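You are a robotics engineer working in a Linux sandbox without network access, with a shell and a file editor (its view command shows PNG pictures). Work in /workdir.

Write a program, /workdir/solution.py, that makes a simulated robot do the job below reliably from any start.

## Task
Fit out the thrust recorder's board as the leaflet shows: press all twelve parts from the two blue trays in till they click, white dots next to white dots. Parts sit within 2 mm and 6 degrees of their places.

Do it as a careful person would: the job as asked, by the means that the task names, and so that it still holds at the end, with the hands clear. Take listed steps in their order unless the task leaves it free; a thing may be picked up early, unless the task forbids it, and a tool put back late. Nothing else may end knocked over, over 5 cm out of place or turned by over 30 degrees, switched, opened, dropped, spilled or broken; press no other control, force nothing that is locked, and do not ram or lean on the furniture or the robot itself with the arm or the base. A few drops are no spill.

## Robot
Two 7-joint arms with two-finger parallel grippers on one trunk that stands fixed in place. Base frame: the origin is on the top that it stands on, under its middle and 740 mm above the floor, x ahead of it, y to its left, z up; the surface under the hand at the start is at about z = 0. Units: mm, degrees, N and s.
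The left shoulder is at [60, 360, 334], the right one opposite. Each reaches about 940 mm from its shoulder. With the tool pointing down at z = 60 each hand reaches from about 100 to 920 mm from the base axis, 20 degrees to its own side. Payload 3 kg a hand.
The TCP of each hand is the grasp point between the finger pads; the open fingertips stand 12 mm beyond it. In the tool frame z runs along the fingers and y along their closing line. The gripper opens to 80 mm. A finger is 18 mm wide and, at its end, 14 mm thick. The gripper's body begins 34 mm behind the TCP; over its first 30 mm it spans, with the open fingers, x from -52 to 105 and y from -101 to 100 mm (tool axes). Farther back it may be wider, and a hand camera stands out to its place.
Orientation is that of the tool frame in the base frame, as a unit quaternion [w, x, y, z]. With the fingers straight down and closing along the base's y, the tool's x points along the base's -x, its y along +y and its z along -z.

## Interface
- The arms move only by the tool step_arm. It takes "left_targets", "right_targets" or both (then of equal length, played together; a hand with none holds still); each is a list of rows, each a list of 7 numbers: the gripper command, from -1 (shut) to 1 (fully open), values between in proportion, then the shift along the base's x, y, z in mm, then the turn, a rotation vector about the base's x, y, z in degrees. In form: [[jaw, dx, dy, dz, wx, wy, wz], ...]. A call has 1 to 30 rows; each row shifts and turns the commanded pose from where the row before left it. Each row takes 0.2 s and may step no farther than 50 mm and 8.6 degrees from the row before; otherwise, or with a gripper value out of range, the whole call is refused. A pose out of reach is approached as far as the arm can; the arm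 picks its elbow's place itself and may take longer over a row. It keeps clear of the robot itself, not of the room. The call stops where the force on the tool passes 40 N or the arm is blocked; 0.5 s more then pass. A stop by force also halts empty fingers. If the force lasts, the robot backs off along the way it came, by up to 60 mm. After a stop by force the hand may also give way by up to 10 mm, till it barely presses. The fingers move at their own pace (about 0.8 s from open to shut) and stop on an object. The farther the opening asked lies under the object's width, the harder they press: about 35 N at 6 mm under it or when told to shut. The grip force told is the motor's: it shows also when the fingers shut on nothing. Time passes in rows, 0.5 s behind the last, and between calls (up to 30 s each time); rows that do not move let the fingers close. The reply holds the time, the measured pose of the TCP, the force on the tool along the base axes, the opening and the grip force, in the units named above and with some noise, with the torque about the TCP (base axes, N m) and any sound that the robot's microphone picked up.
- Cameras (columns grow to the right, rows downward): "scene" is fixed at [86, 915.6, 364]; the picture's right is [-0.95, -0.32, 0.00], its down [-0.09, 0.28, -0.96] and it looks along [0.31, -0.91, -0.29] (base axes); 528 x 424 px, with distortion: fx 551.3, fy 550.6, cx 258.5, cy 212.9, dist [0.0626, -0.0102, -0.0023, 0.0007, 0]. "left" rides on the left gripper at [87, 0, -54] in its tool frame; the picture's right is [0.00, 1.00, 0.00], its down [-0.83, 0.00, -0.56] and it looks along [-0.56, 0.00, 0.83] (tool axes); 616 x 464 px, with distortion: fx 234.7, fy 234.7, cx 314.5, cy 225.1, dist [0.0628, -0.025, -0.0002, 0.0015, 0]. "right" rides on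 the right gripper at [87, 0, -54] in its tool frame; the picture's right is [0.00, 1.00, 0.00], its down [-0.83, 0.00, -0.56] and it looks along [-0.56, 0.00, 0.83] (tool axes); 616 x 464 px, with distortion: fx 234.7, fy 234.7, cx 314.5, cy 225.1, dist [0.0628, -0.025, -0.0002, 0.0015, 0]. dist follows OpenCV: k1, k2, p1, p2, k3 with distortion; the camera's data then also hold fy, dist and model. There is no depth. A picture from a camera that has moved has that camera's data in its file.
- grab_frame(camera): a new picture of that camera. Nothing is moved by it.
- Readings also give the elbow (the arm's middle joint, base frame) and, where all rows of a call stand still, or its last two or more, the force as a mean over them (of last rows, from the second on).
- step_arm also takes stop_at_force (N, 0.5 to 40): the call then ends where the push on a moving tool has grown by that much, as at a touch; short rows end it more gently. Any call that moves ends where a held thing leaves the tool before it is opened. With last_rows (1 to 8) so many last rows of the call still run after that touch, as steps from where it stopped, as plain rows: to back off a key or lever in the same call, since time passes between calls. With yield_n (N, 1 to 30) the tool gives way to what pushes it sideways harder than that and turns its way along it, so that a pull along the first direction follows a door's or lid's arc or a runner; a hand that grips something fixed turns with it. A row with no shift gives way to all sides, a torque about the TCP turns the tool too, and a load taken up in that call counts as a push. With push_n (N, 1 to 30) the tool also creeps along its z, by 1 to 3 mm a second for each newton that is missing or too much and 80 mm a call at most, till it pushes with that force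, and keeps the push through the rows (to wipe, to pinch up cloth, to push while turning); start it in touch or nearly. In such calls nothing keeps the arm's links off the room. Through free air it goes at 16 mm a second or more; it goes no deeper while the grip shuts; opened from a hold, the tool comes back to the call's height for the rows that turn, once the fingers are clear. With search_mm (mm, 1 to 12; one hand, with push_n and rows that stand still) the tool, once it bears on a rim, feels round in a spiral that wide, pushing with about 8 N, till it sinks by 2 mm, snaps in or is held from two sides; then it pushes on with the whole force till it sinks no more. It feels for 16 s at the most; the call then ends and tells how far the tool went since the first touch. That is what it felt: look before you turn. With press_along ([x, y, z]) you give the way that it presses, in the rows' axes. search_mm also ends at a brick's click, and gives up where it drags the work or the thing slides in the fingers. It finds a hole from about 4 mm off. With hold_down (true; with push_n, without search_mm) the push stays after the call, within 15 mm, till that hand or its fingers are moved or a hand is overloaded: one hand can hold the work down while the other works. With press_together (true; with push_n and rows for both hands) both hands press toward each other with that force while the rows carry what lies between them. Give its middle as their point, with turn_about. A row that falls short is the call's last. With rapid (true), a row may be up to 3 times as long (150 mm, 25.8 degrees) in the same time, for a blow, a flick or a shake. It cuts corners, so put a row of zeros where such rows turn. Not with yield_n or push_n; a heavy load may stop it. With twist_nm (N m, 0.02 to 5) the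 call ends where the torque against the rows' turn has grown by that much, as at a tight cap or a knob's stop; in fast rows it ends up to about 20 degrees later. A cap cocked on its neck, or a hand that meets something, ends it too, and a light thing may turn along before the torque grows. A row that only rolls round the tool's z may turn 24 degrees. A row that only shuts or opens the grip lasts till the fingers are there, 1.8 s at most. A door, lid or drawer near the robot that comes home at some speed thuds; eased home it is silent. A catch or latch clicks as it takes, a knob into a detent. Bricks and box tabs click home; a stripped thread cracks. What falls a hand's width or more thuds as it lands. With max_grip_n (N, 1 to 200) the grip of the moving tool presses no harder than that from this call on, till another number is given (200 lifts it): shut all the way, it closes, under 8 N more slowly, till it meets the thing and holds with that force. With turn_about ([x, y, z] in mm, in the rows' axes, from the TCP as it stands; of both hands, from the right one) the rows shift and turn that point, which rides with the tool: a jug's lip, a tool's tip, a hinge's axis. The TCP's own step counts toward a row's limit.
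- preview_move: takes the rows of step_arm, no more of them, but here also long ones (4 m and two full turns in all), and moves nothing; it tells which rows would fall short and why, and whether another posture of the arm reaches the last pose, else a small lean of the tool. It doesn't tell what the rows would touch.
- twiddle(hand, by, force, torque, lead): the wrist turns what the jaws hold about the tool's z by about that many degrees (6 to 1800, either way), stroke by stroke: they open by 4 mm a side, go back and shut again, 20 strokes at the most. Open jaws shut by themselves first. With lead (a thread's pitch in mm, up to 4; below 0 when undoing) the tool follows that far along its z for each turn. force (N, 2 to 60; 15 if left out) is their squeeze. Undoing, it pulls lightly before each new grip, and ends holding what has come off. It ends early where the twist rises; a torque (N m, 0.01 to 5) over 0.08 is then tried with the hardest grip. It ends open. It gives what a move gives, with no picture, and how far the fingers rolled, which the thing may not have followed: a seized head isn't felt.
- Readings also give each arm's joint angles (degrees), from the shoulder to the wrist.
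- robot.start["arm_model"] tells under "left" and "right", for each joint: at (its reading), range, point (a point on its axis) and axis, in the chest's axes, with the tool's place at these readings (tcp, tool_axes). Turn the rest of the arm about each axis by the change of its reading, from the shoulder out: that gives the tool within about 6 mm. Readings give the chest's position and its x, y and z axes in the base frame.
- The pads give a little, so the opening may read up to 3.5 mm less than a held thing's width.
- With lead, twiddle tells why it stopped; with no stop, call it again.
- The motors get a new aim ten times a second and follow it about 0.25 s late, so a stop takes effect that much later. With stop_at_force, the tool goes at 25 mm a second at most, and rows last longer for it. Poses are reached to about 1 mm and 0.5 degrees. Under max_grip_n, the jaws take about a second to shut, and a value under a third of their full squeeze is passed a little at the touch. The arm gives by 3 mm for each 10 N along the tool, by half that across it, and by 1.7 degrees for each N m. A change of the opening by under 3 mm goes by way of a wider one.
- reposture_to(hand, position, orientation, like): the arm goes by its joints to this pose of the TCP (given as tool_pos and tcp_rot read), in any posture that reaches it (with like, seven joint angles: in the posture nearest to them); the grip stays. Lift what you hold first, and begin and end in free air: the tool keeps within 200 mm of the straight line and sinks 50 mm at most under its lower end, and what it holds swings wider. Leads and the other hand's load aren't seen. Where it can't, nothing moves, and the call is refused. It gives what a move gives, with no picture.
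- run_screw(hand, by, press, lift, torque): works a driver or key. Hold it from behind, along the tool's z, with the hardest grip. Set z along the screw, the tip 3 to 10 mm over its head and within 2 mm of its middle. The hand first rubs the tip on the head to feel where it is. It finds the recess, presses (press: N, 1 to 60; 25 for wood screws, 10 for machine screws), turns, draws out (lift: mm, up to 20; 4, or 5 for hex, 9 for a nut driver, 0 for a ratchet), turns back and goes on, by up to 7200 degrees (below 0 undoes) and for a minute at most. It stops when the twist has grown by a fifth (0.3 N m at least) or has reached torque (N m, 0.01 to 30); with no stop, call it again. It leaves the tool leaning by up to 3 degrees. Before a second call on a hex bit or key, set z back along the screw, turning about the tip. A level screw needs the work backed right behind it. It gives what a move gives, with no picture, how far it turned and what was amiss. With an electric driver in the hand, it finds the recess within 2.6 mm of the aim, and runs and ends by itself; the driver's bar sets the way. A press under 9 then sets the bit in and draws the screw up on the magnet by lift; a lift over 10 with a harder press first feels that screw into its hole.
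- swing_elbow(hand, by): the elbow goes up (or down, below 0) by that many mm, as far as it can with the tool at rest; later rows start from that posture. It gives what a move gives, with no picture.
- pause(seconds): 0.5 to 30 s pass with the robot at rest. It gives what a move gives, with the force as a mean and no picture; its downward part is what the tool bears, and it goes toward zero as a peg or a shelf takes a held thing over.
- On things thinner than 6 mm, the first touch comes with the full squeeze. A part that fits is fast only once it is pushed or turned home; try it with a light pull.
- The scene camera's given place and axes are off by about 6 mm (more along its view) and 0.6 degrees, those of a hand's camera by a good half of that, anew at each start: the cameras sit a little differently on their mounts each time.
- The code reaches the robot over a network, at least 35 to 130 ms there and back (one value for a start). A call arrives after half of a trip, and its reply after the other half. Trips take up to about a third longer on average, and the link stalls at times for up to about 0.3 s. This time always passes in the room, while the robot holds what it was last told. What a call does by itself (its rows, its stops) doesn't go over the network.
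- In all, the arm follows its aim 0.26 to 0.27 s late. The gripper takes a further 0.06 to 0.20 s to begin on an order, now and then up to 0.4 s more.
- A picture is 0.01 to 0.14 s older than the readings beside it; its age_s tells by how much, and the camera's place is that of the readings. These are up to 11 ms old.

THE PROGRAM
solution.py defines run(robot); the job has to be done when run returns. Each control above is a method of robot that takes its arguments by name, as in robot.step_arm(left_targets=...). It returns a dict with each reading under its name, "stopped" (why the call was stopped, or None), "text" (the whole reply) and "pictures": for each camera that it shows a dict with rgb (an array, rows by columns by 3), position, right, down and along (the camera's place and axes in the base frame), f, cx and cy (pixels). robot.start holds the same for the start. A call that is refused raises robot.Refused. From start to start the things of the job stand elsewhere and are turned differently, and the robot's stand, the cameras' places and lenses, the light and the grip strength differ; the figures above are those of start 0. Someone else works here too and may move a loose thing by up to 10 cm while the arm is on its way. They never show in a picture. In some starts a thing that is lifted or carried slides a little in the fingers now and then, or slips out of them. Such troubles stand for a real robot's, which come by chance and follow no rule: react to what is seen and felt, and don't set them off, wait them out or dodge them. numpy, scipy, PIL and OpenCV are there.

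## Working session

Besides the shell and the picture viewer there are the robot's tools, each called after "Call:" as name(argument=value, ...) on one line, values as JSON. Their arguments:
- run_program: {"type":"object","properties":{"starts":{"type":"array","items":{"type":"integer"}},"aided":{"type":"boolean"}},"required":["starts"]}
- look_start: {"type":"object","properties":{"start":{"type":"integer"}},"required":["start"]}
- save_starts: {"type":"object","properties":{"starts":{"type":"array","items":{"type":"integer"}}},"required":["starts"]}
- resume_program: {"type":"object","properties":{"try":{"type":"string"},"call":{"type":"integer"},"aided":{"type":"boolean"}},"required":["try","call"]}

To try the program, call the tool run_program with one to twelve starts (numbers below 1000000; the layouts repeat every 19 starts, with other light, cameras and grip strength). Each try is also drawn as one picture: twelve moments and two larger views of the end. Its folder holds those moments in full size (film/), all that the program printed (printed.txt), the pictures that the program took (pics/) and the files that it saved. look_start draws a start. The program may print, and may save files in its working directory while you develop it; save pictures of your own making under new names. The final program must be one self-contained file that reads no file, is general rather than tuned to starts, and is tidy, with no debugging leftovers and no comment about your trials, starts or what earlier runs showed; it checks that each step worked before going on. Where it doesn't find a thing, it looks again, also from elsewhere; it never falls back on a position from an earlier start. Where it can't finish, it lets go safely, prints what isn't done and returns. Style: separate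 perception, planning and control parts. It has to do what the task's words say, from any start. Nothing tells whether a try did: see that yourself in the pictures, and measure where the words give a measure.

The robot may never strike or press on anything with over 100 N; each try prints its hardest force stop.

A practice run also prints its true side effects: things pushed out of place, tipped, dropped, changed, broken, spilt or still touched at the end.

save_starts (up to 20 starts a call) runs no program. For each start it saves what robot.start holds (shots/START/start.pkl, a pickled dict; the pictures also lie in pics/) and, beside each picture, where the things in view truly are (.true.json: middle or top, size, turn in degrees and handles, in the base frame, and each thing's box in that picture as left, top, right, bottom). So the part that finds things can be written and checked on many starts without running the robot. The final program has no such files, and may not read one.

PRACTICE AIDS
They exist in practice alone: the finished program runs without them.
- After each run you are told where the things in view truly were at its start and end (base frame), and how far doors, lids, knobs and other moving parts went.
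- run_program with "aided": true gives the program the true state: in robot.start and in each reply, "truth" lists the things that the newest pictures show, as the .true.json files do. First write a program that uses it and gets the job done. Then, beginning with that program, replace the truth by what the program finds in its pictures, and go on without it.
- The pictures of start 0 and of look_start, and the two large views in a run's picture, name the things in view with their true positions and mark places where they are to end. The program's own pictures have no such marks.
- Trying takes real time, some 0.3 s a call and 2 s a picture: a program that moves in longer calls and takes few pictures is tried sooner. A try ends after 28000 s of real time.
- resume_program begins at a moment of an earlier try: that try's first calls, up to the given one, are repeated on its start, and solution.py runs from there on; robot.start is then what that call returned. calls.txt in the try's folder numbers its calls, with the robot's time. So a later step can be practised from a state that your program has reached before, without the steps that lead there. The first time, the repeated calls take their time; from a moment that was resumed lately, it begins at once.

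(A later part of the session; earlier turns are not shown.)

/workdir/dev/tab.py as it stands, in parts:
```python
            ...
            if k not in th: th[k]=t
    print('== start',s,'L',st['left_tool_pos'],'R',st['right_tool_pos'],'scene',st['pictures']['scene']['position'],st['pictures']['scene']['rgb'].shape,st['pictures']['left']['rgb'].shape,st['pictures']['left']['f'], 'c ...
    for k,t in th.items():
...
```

View /workdir/dev/leafL1.png

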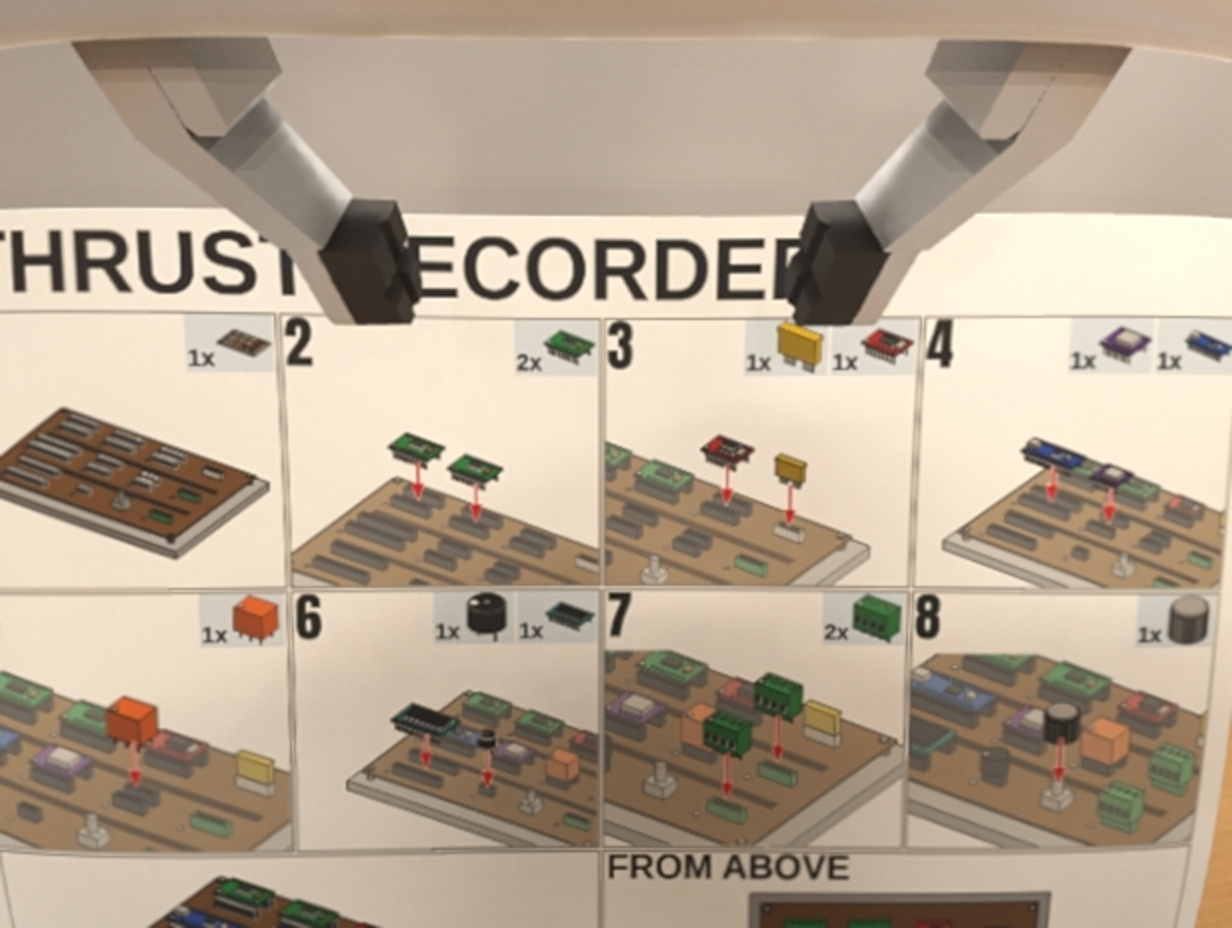

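View /workdir/dev/boardB.png

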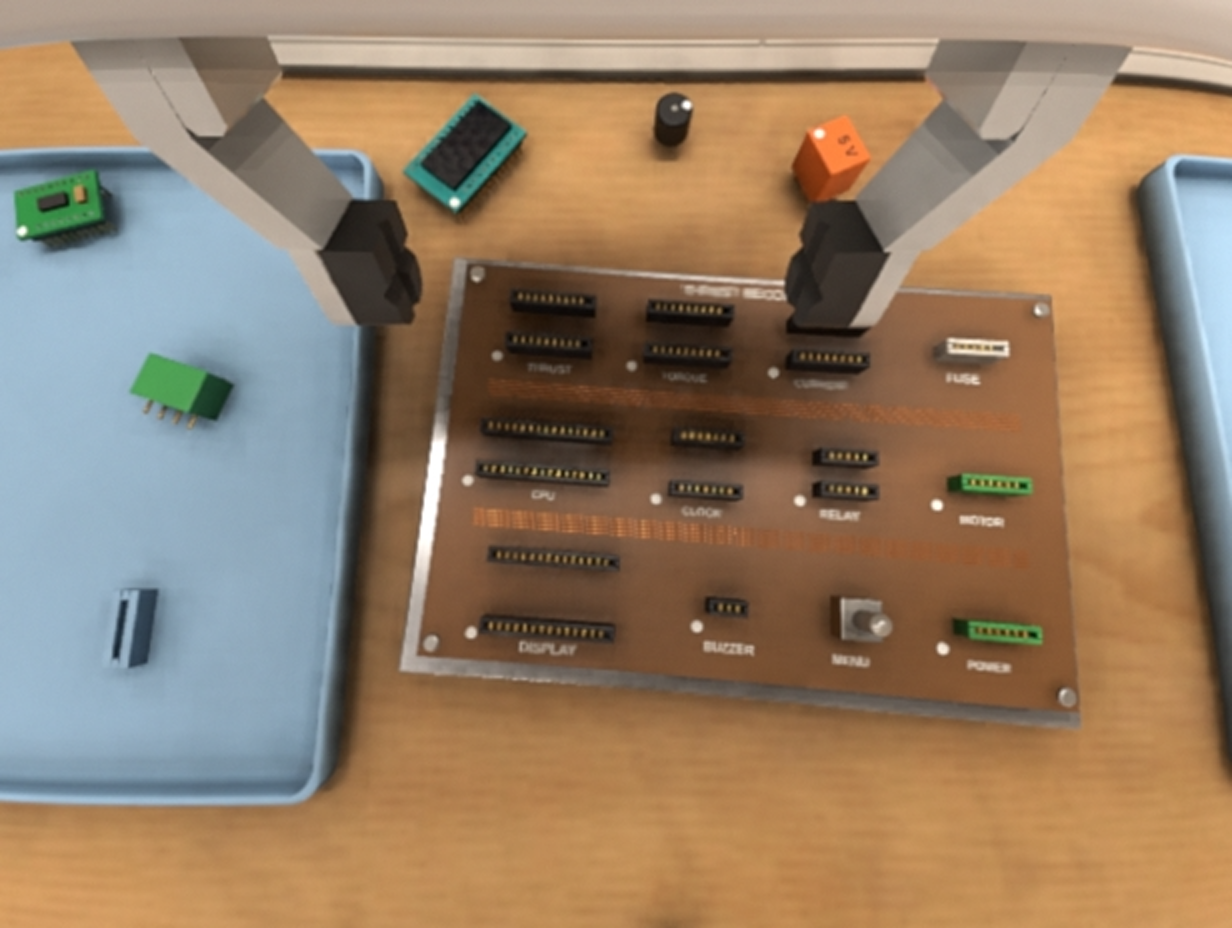

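View /workdir/dev/leafL3.png

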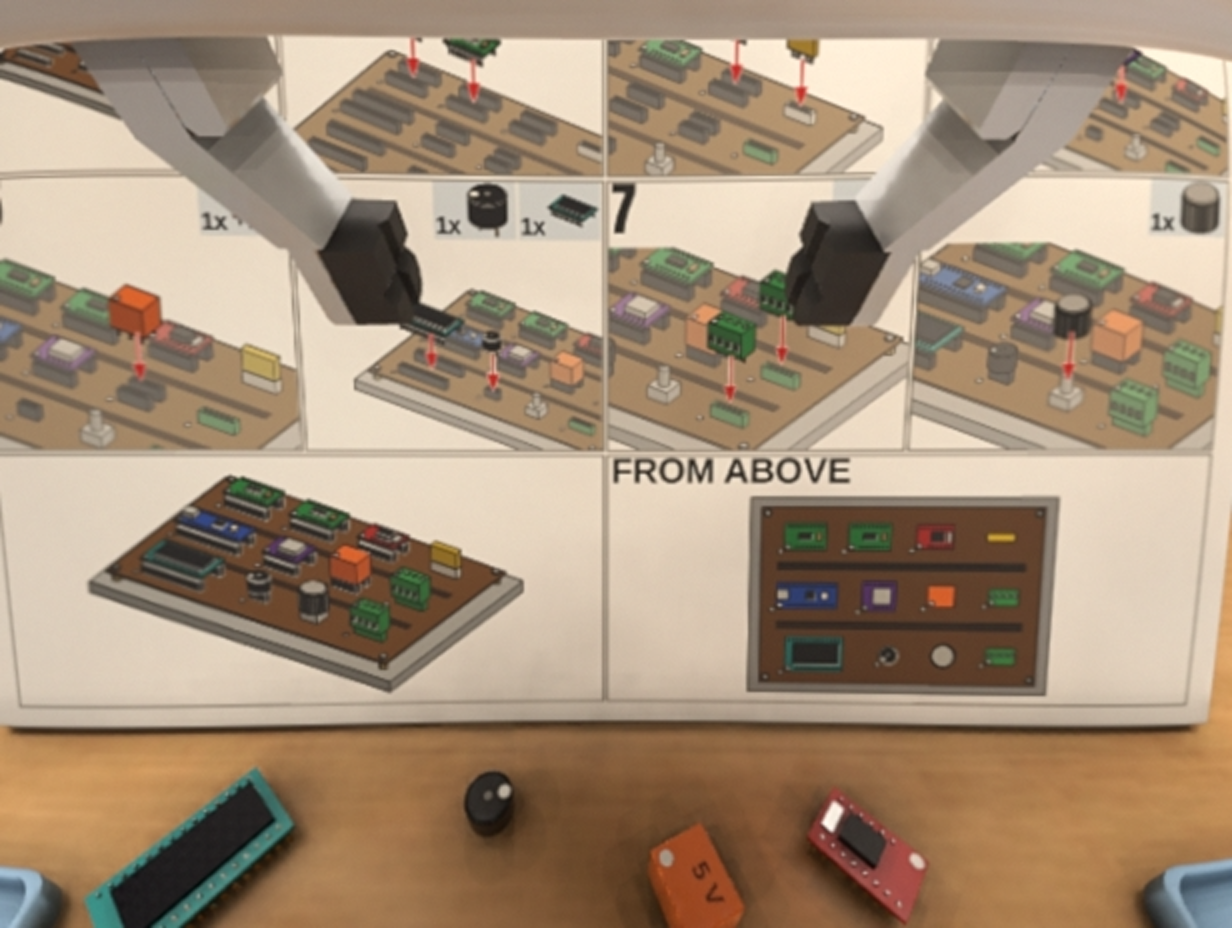

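View /workdir/dev/boardC.png

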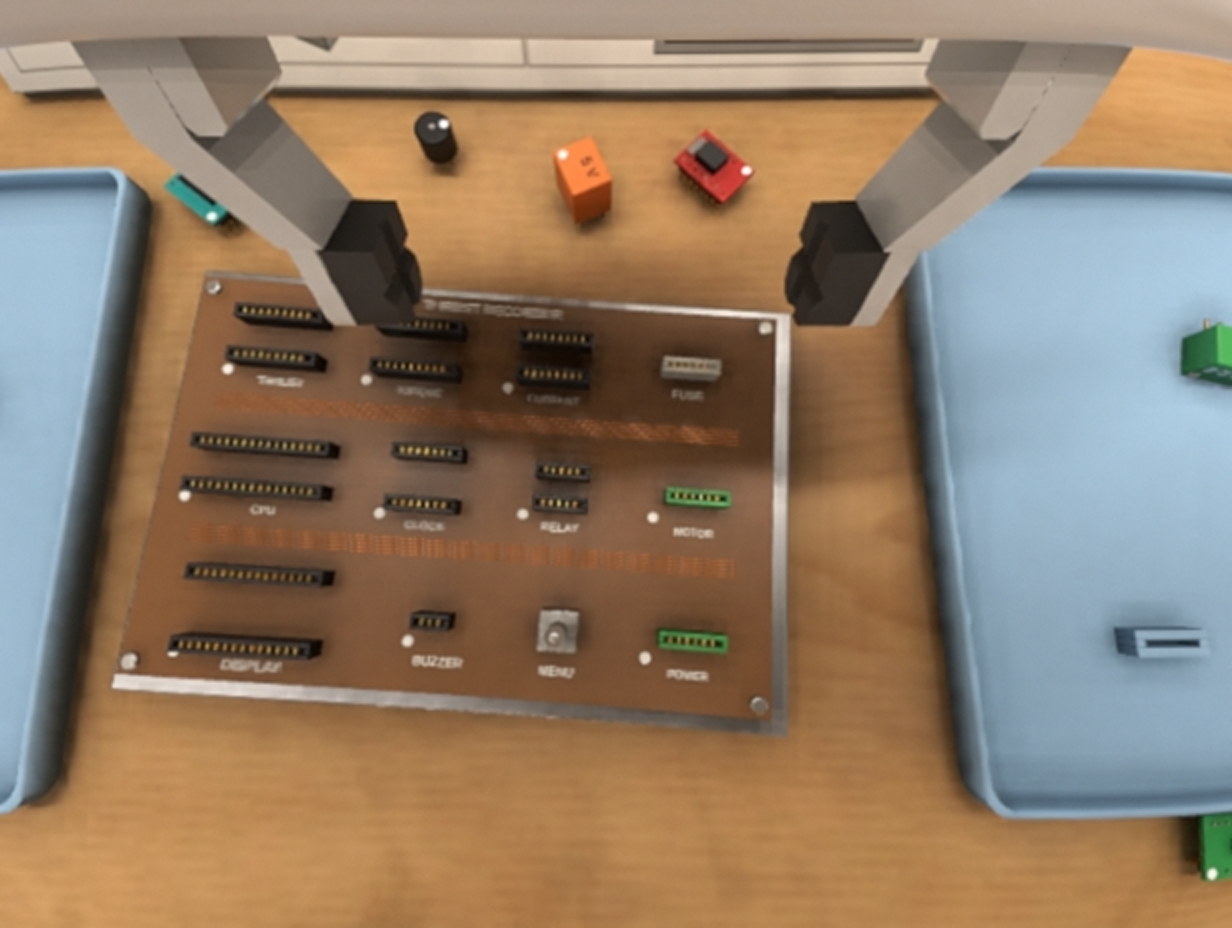

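View /workdir/runs/003_start0/film.png

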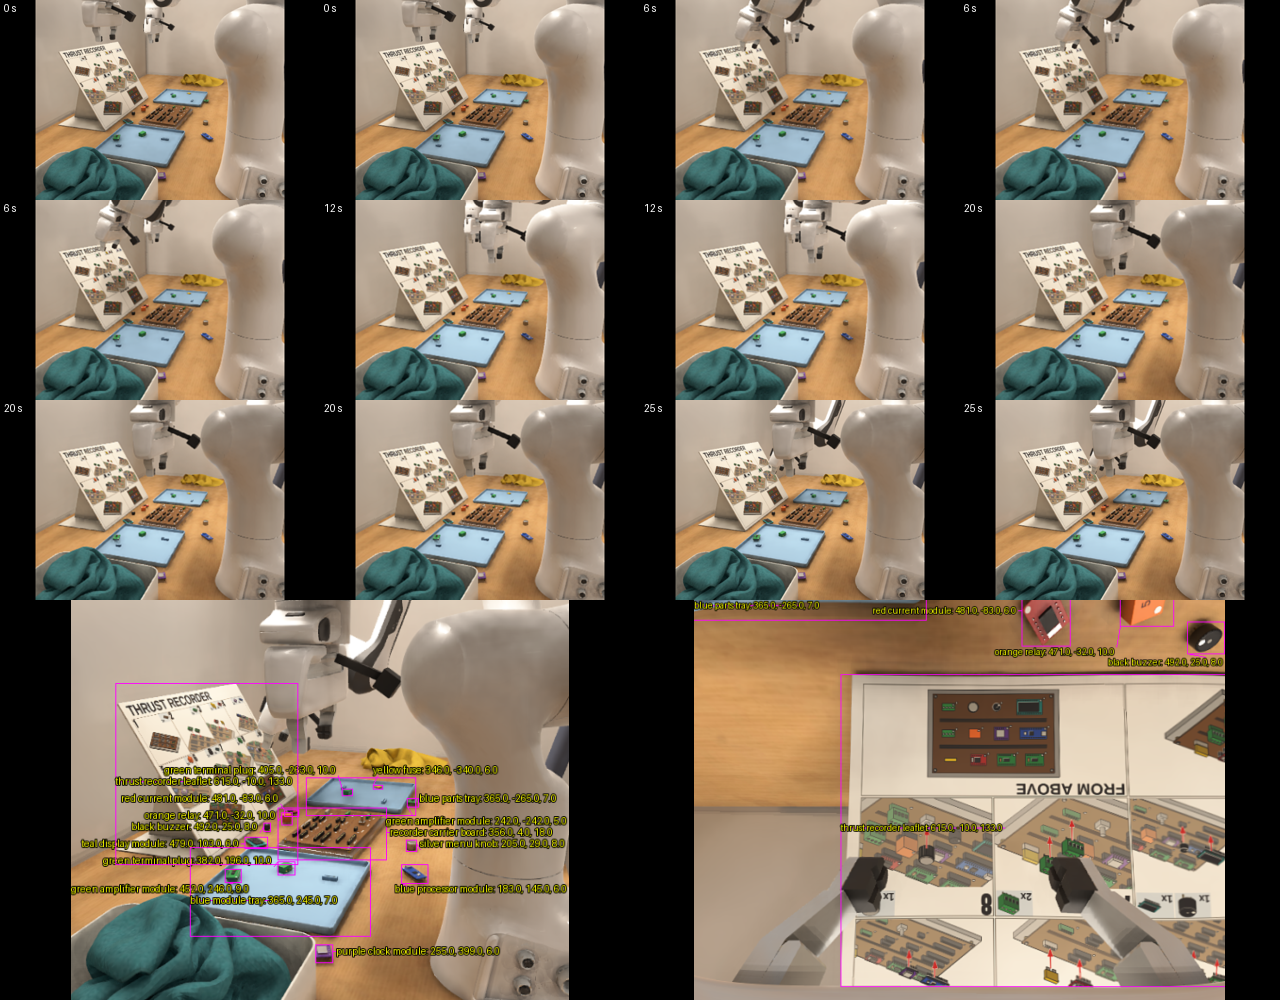

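```bash
cd /workdir; cat > dev/base.py <<'E'
import numpy as np, cv2, pickle, json
from scipy.spatial.transform import Rotation as Rot
def quat2R(q): return Rot.from_quat([q[1],q[2],q[3],q[0]]).as_matrix()
def R2quat(R):
    q=Rot.from_matrix(R).as_quat(); return [float(q[3]),float(q[0]),float(q[1]),float(q[2])]
DOWN=np.diag([-1.,1,-1])
def Rz(a): return Rot.from_euler('z',a,degrees=True).as_matrix()
def Ry(a): return Rot.from_euler('y',a,degrees=True).as_matrix()
def Rx(a): return Rot.from_euler('x',a,degrees=True).as_matrix()
def ori(yaw,tilt=0,roll=0): return Rz(yaw)@Rx(roll)@Ry(-tilt)@DOWN   # tilt>0: camera side down
CAM=np.array([87,0,-54.]); ALONG=np.array([-.562,0,.827])
class B:
    def __init__(s,robot):
        s.r=robot; s.last=robot.start; s.jaw={'left':1,'right':1}; s.n=0
        s.cmd={h:s.pose(h) for h in s.jaw}
    def pose(s,h): return np.array(s.last[h+'_tool_pos'],float),quat2R(s.last[h+'_tcp_rot'])
    def rows(s,h,p,R,step=45,hold=0):
        p0,R0=s.cmd[h]
        d=np.array(p,float)-p0; w=Rot.from_matrix(R@R0.T).as_rotvec(degrees=True)
        n=int(max(1,np.ceil(np.linalg.norm(d)/step),np.ceil(np.linalg.norm(w)/8)))
        return [[s.jaw[h],*map(float,d/n),*map(float,w/n)]]*n+[[s.jaw[h],0,0,0,0,0,0]]*hold
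    def go(s,h,p=None,R=None,jaw=None,step=45,hold=1,**kw):
        if p is None: p=s.cmd[h][0]
        if R is None: R=s.cmd[h][1]
        if jaw is not None: s.jaw[h]=jaw
        rows=s.rows(h,p,R,step,hold)
        s.cmd[h]=(np.array(p,float),R)
        while rows:
            s.last=s.r.step_arm(**{h+'_targets':rows[:30]},**kw); rows=rows[30:]
            if s.last['stopped']: print('STOP',s.last['stopped']); s.cmd[h]=s.pose(h); break
        p1,R1=s.pose(h)
        if np.linalg.norm(p1-p)>4 or kw: s.cmd[h]=s.pose(h)
        ex={k:v for k,v in s.last.items() if not k.startswith(('left','right','chest')) and k not in('text','truth','pictures','stopped')}
        print(h,'go',np.round(p,1),'err',np.round(p1-p,1),np.round(Rot.from_matrix(R1@R.T).as_rotvec(degrees=True),2),'F',s.last[h+'_ft_force'],'w',s.last[h+'_gripper_width'],ex)
        return s.last
    def rel(s,h,d,**kw): return s.go(h,s.cmd[h][0]+np.array(d,float),**kw)
    def shot(s,cam,name):
        r=s.r.grab_frame(camera=cam)
        pic=r['pictures'][cam]
        pickle.dump({'pic':pic,'truth':r.get('truth'),'last':{k:v for k,v in s.last.items() if k not in('pictures','arm_model')}},open(name+'.pkl','wb'))
        return r
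    def look(s,h,target,dist,R,**kw):
        p=np.array(target,float)-R@ALONG*dist-R@CAM
        return s.go(h,p,R,**kw)
E
cat dev/base.py > solution.py; cat >> solution.py <<'E'
def run(robot):
    b=B(robot)
    b.go('left',[400,200,300]); b.go('right',[400,-400,260])
    c=np.array([354,6,20.])
    for h,sg in (('left',1),('right',-1)):
        b.go(h,[350,0,200],DOWN)
        V=[(0,-30,150,0,0),(0,-10,150,0,45),(0,-10,150,0,-45),(0,0,170,0,0),(40,-15,160,0,0),(80,-15,160,0,0),(80,0,150,0,50),(-40,-15,160,0,0),(-80,-15,160,0,0),(-80,0,150,0,-50),(0,10,150,-20,0)]
        for i,(yaw,tilt,d,dx,dy) in enumerate(V):
            b.look(h,c+[dx,dy,0],d,ori(yaw,tilt)); b.shot(h,f'cal_{h}_{i}')
        b.go(h,[350,0,120],DOWN)
        if h=='left':
            for d in [(0.3,0,0),(0.3,0,0),(0.3,0,0),(-0.3,0,0),(-0.3,0,0),(-.3,0,0),(0,0.5,0),(0,0.5,0),(0,-0.5,0),(0,-.5,0),(0,0,-1),(0,0,-1),(0,0,1),(0,0,0),(0,0,-20),(0,0,0)]:
                b.rel(h,d,hold=0)
            r=robot.preview_move(left_targets=[[1,-190,285,-80,0,0,0]]); print(r)
            r=robot.preview_move(left_targets=[[1,0,0,0,0,0,170],[1,0,0,0,0,0,100]]); print(r['text'])
            r=robot.preview_move(left_targets=[[1,0,0,0,0,0,-170],[1,0,0,0,0,0,-100]]); print(r['text'])
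            r=robot.preview_move(left_targets=[[1,0,0,0,0,0,10]]); print(r['text'])
        b.go(h,[350,sg*400,250],DOWN)
    # hand photos
    b.go('right',[330,-120,200],DOWN,jaw=-0.5)
    b.look('left',[310,-120,230],330,ori(-90,40)); b.shot('left','hand0')
    b.go('right',[330,-120,200],ori(-90,0)); b.shot('left','hand1')
    b.go('right',[330,-120,200],ori(90,0)); b.shot('left','hand2')
E
```

```text
(no output)
```

Call:
run_program(starts=[2])

```text
start 2: the program ran to its end; ended at 90 s after 79 calls; force stops 0; side effects: none; picture: runs/004_start2/film.png
truly, at the start (base frame, mm): recorder carrier board middle [354.0, 6.0, 18.0], turned -91.0 degrees; blue processor module middle [161.0, 285.0, 6.0], turned 35.0 degrees; green amplifier module middle [416.0, 196.0, 9.0], turned 74.0 degrees; green amplifier module middle [308.0, -190.0, 9.0], turned 138.0 degrees; red current module middle [240.0, -232.0, 6.0], turned 94.0 degrees; purple clock module middle [305.0, 403.0, 6.0], turned 153.0 degrees; teal display module middle [528.0, 277.0, 6.0], turned -166.0 degrees; orange relay middle [418.0, -348.0, 14.0], turned -87.0 degrees; black buzzer middle [456.0, 8.0, 8.0], turned -149.0 degrees; yellow fuse middle [365.0, -180.0, 6.0], turned 140.0 degrees; green terminal plug middle [219.0, -121.0, 6.0], turned -125.0 degrees; green terminal plug middle [226.0, -54.0, 6.0], turned -45.0 degrees; silver menu knob middle [475.0, -127.0, 8.0], turned -106.0 degrees; thrust recorder leaflet middle [615.0, -10.0, 133.0], turned -90.0 degrees; blue parts tray middle [361.0, -268.0, 7.0], turned -90.0 degrees; blue module tray middle [365.0, 245.0, 7.0], turned -90.0 degrees
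truly, at the end (base frame, mm): recorder carrier board middle [325.0, 16.0, 18.0], turned -92.0 degrees; blue processor module middle [161.0, 285.0, 6.0], turned 35.0 degrees; green amplifier module middle [308.0, -190.0, 9.0], turned 138.0 degrees; red current module middle [240.0, -232.0, 6.0], turned 94.0 degrees; purple clock module middle [305.0, 403.0, 6.0], turned 153.0 degrees; teal display module middle [528.0, 277.0, 6.0], turned -166.0 degrees; orange relay middle [418.0, -348.0, 14.0], turned -87.0 degrees; black buzzer middle [456.0, 8.0, 8.0], turned -149.0 degrees; yellow fuse middle [365.0, -180.0, 6.0], turned 140.0 degrees; green terminal plug middle [219.0, -121.0, 6.0], turned -125.0 degrees; green terminal plug middle [226.0, -54.0, 6.0], turned -45.0 degrees; silver menu knob middle [475.0, -127.0, 8.0], turned -106.0 degrees; blue parts tray middle [361.0, -268.0, 7.0], turned -90.0 degrees; thrust recorder leaflet middle [615.0, -10.0, 133.0], turned -90.0 degrees; blue module tray middle [365.0, 245.0, 7.0], turned -90.0 degrees
t the robot's body; short by 53.0 mm and 0.0 degrees; no clear posture reaches the last pose from here)", 'left hand would fall short': "row 1 (row 1: the arm would meet the robot's body; short by 53.0 mm and 0.0 degrees; no clear posture reaches the last pose from here)", 'pictures': {}}
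left hand would fall short: row 1, 2 (row 1: the arm would meet the robot's body; short by 0.0 mm and 55.0 degrees; another posture of the arm reaches the last pose)
every row is in reach
every row is in reach
left go [350 400 250] err [ 1.3  1.8 -2. ] [ 0.   -0.11 -0.11] F [0.2, -0.3, 1.4] w 79.8 {'t': 45.6}
right go [350   0 200] err [ 2.1 -2.1 -0.3] [0. 0. 0.] F [0.4, -0.2, 0.4] w 79.7 {'t': 49.2}
right go [391.4   6.   79.3] err [ 1.2 -0.2 -2. ] [-0.11  0.13  0.03] F [0.4, 0.0, 0.0] w 79.7 {'t': 50.8}
right go [368.8  51.   88.5] err [ 1.4  0.3 -1.3] [ 0.13 -0.13  0.22] F [-0.1, 0.4, 0.4] w 79.7 {'t': 52.4}
right go [368.8 -39.   88.5] err [ 0.6 -0.4  0.5] [ 0.25 -0.13  0.21] F [-1.2, 0.9, -0.3] w 79.7 {'t': 53.7}
right go [345.5   6.  106.6] err [ 0.2 -0.7  0.6] [-0.11 -0.11 -0.11] F [0.1, -0.8, 0.3] w 79.7 {'t': 55.2}
right go [367.4  17.2  96.4] err [ 0.6  0.5 -0.2] [ 0.16 -0.27 -0.13] F [0.0, 0.3, 0.2] w 79.7 {'t': 57.3}
right go [357.   23.2  96.4] err [ 0.7  0.3 -0.2] [0.01 0.17 0.08] F [0.8, -0.1, 0.1] w 79.7 {'t': 59.6}
right go [354.5  58.7  90. ] err [ 1.2  0.4 -0. ] [-0.25 -0.06  0.1 ] F [-0.2, 0.5, -0.6] w 79.7 {'t': 60.9}
right go [367.4  -5.2  96.4] err [ 0.3  0.3 -0.2] [0.05 0.02 0.02] F [-0.9, -0.8, 0.2] w 79.7 {'t': 65.0}
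right go [357.  -11.2  96.4] err [ 1.2 -0.5  0.3] [ 0.15  0.18 -0.08] F [0.4, -0.3, -0.2] w 79.7 {'t': 67.1}
right go [354.5 -46.7  90. ] err [ 1.2 -0.5  0.2] [-0.09  0.07 -0.18] F [0.1, 0.0, 0.6] w 79.7 {'t': 68.6}
right go [324.5   6.   89.5] err [ 0.9 -0.1  0.1] [-0.09 -0.21 -0.24] F [0.3, 0.7, -0.4] w 79.7 {'t': 71.7}
right go [350   0 120] err [ 1.5  0.5 -0.7] [0.11 0.23 0.  ] F [-0.3, -0.5, -0.2] w 79.7 {'t': 72.9}
right go [ 350 -400  250] err [ 0.9 -0.3  0.5] [0.11 0.11 0.  ] F [0.0, -1.2, 0.5] w 79.7 {'t': 75.7}
right go [ 330 -120  200] err [ 0.9  0.2 -0.3] [-0.23  0.11 -0.23] F [-0.3, 0.5, -0.2] w 20.2 {'t': 77.9}
left go [310.   96.1 334.4] err [ 0.8  2.  -0.2] [-0.2   0.06  0.15] F [-0.1, 0.8, 0.3] w 79.8 {'t': 81.3}
right go [ 330 -120  200] err [ 0.1  0.5 -0.6] [-0.08  0.08 -0.  ] F [-0.2, -0.4, 0.0] w 20.2 {'t': 84.6}
right go [ 330 -120  200] err [ 0.5  0.  -0.2] [0.   0.16 0.16] F [0.7, 0.1, 0.5] w 20.2 {'t': 90.1}
```

```bash
cd /workdir; head -34 runs/004_start2/printed.txt | cut -c1-150; cat > dev/show.py <<'E'
import sys,pickle,cv2,numpy as np
# show.py out scale cols files...
out=sys.argv[1]; sc=float(sys.argv[2]); cols=int(sys.argv[3])
ims=[]
for f in sys.argv[4:]:
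    im=pickle.load(open(f,'rb'))['pic']['rgb'][::-1,::-1,::-1] if f.endswith('pkl') else cv2.imread(f)[::-1,::-1]
    ims.append(cv2.resize(im,None,fx=sc,fy=sc,interpolation=cv2.INTER_CUBIC if sc>1 else cv2.INTER_AREA))
while len(ims)%cols: ims.append(ims[0]*0)
cv2.imwrite(out,np.vstack([np.hstack(ims[i:i+cols]) for i in range(0,len(ims),cols)]))
E
python3 dev/show.py dev/v.png 1 2 runs/004_start2/hand{0,1,2}.pkl runs/004_start2/cal_left_5.pkl
```

```text
left go [400 200 300] err [ 0.9  0.  -0.3] [ 0.   -0.11  0.  ] F [0.5, -0.3, -0.1] w 79.8 {'t': 2.0}
right go [ 400 -400  260] err [-2.2  0.1  0.2] [0. 0. 0.] F [-0.4, 0.5, 0.0] w 79.7 {'t': 4.6}
left go [350   0 200] err [0.9 2.7 1.1] [0.11 0.   0.  ] F [-0.1, -0.4, 0.0] w 79.8 {'t': 6.6}
left go [391.4   6.   79.3] err [0.4 1.2 0.3] [-0.14 -0.09 -0.08] F [0.2, -0.2, 0.7] w 79.8 {'t': 8.2}
left go [368.8  51.   88.5] err [ 0.3  0.6 -0. ] [-0.1   0.1   0.12] F [-0.3, -0.1, -0.6] w 79.8 {'t': 9.7}
left go [368.8 -39.   88.5] err [-1.4 -1.  -0.6] [ 0.11  0.21 -0.01] F [-0.3, 0.2, 0.7] w 79.8 {'t': 11.1}
left go [345.5   6.  106.6] err [-1.3 -0.9 -0.6] [ 0.11 -0.23  0.23] F [-0.4, -0.7, -0.2] w 79.8 {'t': 12.4}
left go [367.4  17.2  96.4] err [-0.3  0.3 -0.8] [ 0.1  -0.03  0.12] F [1.5, -0.1, -0.5] w 79.8 {'t': 14.4}
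left go [357.   23.2  96.4] err [0.7 0.5 0.3] [-0.08  0.11  0.25] F [0.6, -0.8, 0.1] w 79.8 {'t': 16.5}
left go [354.5  58.7  90. ] err [-0.5  0.5 -0.4] [-0.15  0.18  0.18] F [-0.6, -1.0, 0.3] w 79.8 {'t': 18.1}
left go [367.4  -5.2  96.4] err [ 0.   0.  -0.6] [-0.01 -0.06 -0.24] F [0.2, -0.4, -0.1] w 79.8 {'t': 22.2}
left go [357.  -11.2  96.4] err [ 0.1 -0.   0.6] [-0.07  0.07 -0.  ] F [-0.4, 0.0, 0.2] w 79.8 {'t': 24.2}
left go [354.5 -46.7  90. ] err [ 0.2  0.9 -0.3] [ 0.09 -0.07 -0.02] F [0.2, 0.1, 0.3] w 79.8 {'t': 25.5}
left go [324.5   6.   89.5] err [-0.1  1.8 -0.4] [-0.02 -0.21  0.23] F [0.3, -0.4, -0.2] w 79.8 {'t': 28.6}
left go [350   0 120] err [ 0.1  2.3 -0.2] [ 0.11  0.   -0.11] F [-0.2, -0.2, 0.2] w 79.8 {'t': 29.8}
left go [350.3   0.  120. ] err [ 0.8  1.1 -0.6] [ 0.11  0.   -0.11] F [-0.3, -0.4, -0.1] w 79.8 {'t': 30.6}
left go [350.6   0.  120. ] err [ 0.4  1.1 -0.5] [ 0.11 -0.11 -0.11] F [0.0, 0.3, -0.4] w 79.8 {'t': 31.4}
left go [350.9   0.  120. ] err [ 0.1  1.1 -0.5] [ 0.11 -0.11 -0.11] F [-0.7, 0.3, -0.2] w 79.8 {'t': 32.2}
left go [350.6   0.  120. ] err [ 0.4  1.1 -0.5] [ 0.11 -0.11 -0.11] F [0.3, -0.2, -0.4] w 79.8 {'t': 33.0}
left go [350.3   0.  120. ] err [-0.4  1.4 -0.7] [ 0.11 -0.11 -0.11] F [-0.1, -0.5, 0.4] w 79.8 {'t': 33.8}
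left go [350.   0. 120.] err [ 0.   1.3 -0.6] [ 0.11 -0.11 -0.11] F [0.9, 0.4, -0.7] w 79.8 {'t': 34.6}
left go [350.    0.5 120. ] err [ 0.   0.9 -0.7] [ 0.11 -0.11 -0.11] F [-0.3, 0.2, 0.2] w 79.8 {'t': 35.4}
left go [350.   1. 120.] err [ 0.2  1.2 -0.7] [ 0.11 -0.11 -0.11] F [-1.0, 0.6, 0.0] w 79.8 {'t': 36.2}
left go [350.    0.5 120. ] err [ 0.   0.7 -0.6] [ 0.11 -0.11 -0.11] F [0.1, 0.5, 0.3] w 79.8 {'t': 37.0}
left go [350.   0. 120.] err [ 0.   1.4 -0.6] [ 0.11 -0.11 -0.11] F [-0.4, 0.1, 0.4] w 79.8 {'t': 37.8}
left go [350.   0. 119.] err [ 0.1  1.2 -1.2] [ 0.11  0.   -0.11] F [0.5, -1.2, 0.2] w 79.8 {'t': 38.6}
left go [350.   0. 118.] err [ 0.   1.2 -1.1] [ 0.11 -0.11 -0.11] F [0.4, 0.0, -0.7] w 79.8 {'t': 39.4}
left go [350.   0. 119.] err [ 0.2  1.1 -1.2] [ 0.11 -0.11 -0.11] F [0.1, 0.0, 0.2] w 79.8 {'t': 40.2}
left go [350.   0. 119.] err [ 0.1  1.1 -1.3] [ 0.11 -0.11 -0.11] F [-0.3, -0.6, -0.1] w 79.8 {'t': 41.0}
left go [350.   0.  99.] err [-0.3  1.7 -0.4] [ 0.11 -0.11 -0.11] F [0.3, 0.4, -0.2] w 79.8 {'t': 41.8}
left go [350.   0.  99.] err [-0.6  1.7 -0.4] [ 0.11 -0.11 -0.11] F [0.1, -0.4, -0.6] w 79.8 {'t': 42.6}
{'stopped': None, 'text': "left hand would fall short: row 1 (row 1: the arm would meet the robot's body; short by 53.0 mm and 0.0 degrees; no clear p
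left hand would fall short: row 1, 2 (row 1: the arm would meet the robot's body; short by 0.0 mm and 55.0 degrees; another posture of the arm reaches
every row is in reach
```

View /workdir/dev/v.png

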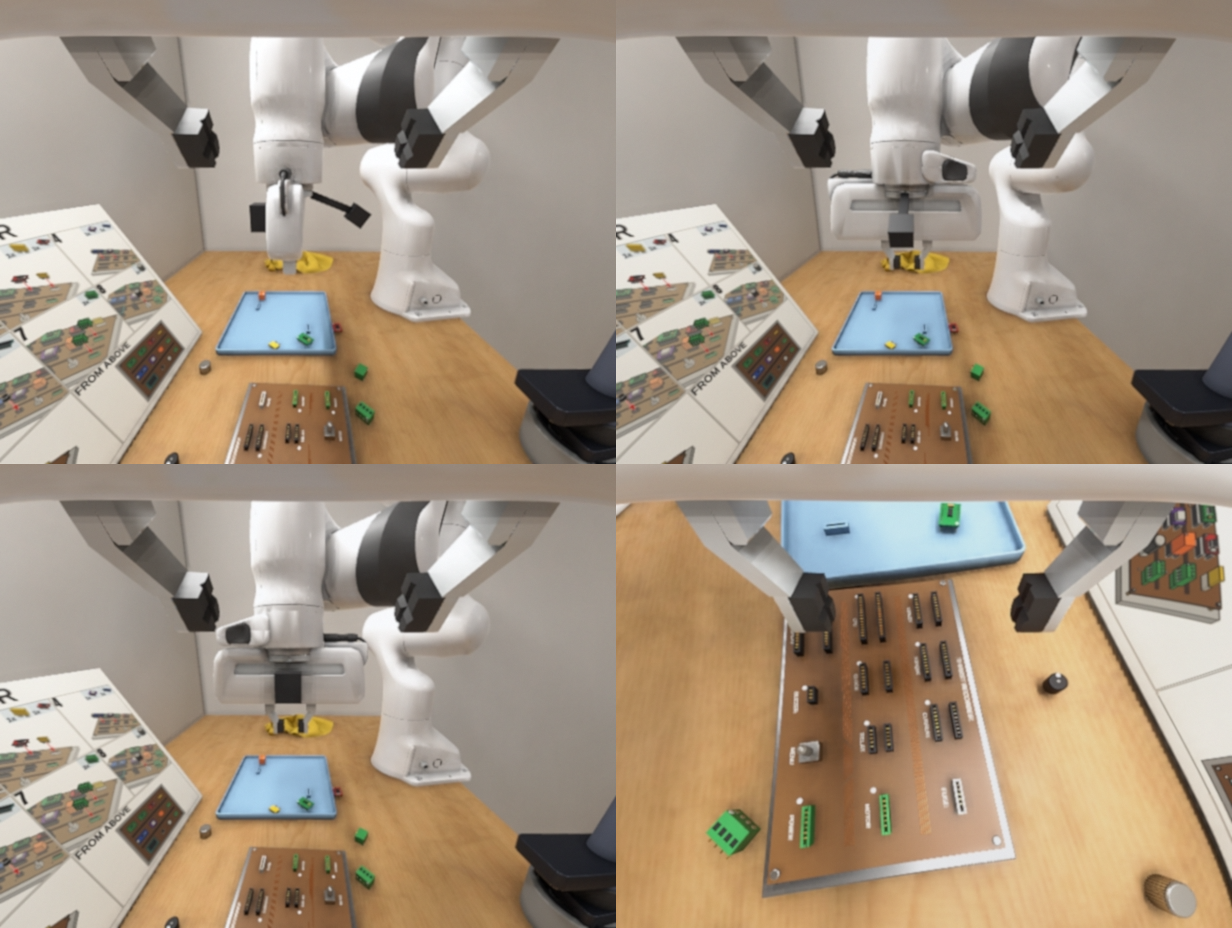

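```bash
cd /workdir; cat > dev/cam.py <<'E'
import numpy as np, cv2, pickle
from scipy.spatial.transform import Rotation as Rot
class Cam:
    def __init__(s,pic,corr=None):
        R=np.array([pic['right'],pic['down'],pic['along']],float).T
        u,_,v=np.linalg.svd(R); s.R=u@v; s.p=np.array(pic['position'],float)
        s.f=np.array([pic['f'],pic.get('fy',pic['f'])]); s.c=np.array([pic['cx'],pic['cy']]); s.d=np.array(pic['dist']); s.rgb=pic['rgb']
        if corr is not None:
            s.p=s.p+s.R@corr[:3]; s.R=s.R@Rot.from_rotvec(corr[3:6],degrees=True).as_matrix()
            if len(corr)>6: s.f=s.f*(1+corr[6]/100); s.c=s.c+corr[7:9]
            if len(corr)>9: s.d=s.d+np.array([corr[9]/100,0,0,0,0])
    def proj(s,P):
        q=(np.asarray(P,float)-s.p)@s.R; x=q[...,0]/q[...,2]; y=q[...,1]/q[...,2]
        r2=x*x+y*y; k1,k2,p1,p2,k3=s.d; g=1+r2*(k1+r2*(k2+r2*k3))
        return np.stack([x*g+2*p1*x*y+p2*(r2+2*x*x),y*g+p1*(r2+2*y*y)+2*p2*x*y],-1)*s.f+s.c
    def ray(s,uv):
        uv=np.asarray(uv,float); K=np.array([[s.f[0],0,s.c[0]],[0,s.f[1],s.c[1]],[0,0,1]])
        n=cv2.undistortPointsIter(uv.reshape(-1,1,2),K,s.d,None,None,(3,30,1e-9)).reshape(uv.shape)
        return np.concatenate([n,np.ones(n.shape[:-1]+(1,))],-1)@s.R.T
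    def onz(s,uv,z):
        r=s.ray(uv); return s.p+r*((z-s.p[2])/r[...,2])[...,None]
    def ortho(s,o,ex,ey,w,h,res,interp=cv2.INTER_CUBIC):
        u=(np.arange(int(w/res))+.5)*res-w/2; v=h/2-(np.arange(int(h/res))+.5)*res
        P=np.array(o,float)+u[None,:,None]*np.array(ex,float)+v[:,None,None]*np.array(ey,float)
        m=s.proj(P).astype(np.float32)
        return cv2.remap(s.rgb,m[...,0],m[...,1],interp)
def grid(im,w,h,res,st,lab=1):
    im=np.ascontiguousarray(im[:,:,::-1]); ov=im.copy()
    for k in range(-200,200):
        x=int((k*st+w/2)/res); y=int((h/2-k*st)/res)
        if 0<=x<im.shape[1]:
            cv2.line(ov,(x,0),(x,im.shape[0]),(255,255,0),1)
            if k%lab==0: cv2.putText(ov,str(k*st),(x+2,12),0,.4,(255,0,0),1);cv2.putText(im,str(k*st),(x+2,12),0,.4,(255,0,0),1)
        if 0<=y<im.shape[0]:
            cv2.line(ov,(0,y),(im.shape[1],y),(255,255,0),1)
            if k%lab==0: cv2.putText(ov,str(k*st),(2,y-2),0,.4,(255,0,0),1);cv2.putText(im,str(k*st),(2,y-2),0,.4,(255,0,0),1)
    return cv2.addWeighted(im,.7,ov,.3,0)
def load(f): return pickle.load(open(f,'rb'))
E
cd dev; python3 -c "
from cam import *
o=[]
for n in ['hand0','hand1']:
    d=load('../runs/004_start2/'+n+'.pkl'); c=Cam(d['pic']); t=np.array(d['last']['right_tool_pos'])
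    im=c.ortho(t+[0,0,100],[-1,0,0],[0,0,1],300,320,.4); o.append(grid(im,300,320,.4,20))
cv2.imwrite('v.png',np.hstack(o))
"
```

```text
(no output)
```

View /workdir/dev/v.png

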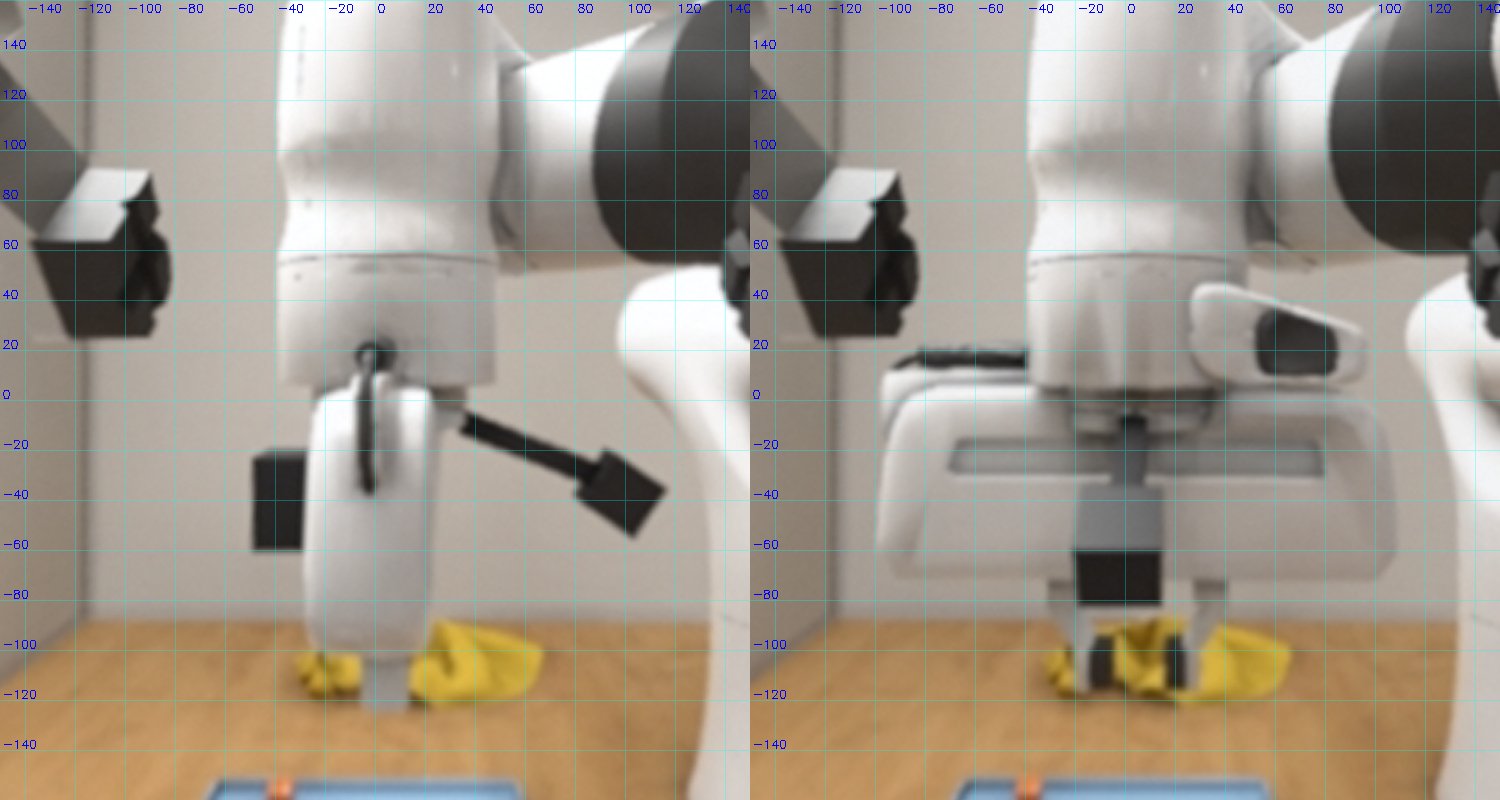

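```bash
cd /workdir/dev; python3 -c "
from cam import *
o=[]
for n in ['cal_left_0','cal_left_10','cal_right_0','cal_right_10']:
    d=load('../runs/004_start2/'+n+'.pkl'); c=Cam(d['pic'])
    im=c.ortho([354,6,14],[0,-1,0],[1,0,0],260,220,.4); o.append(grid(im,260,220,.4,20))
cv2.imwrite('v.png',np.vstack([np.hstack(o[:2]),np.hstack(o[2:])]))
"
```

```text
(no output)
```

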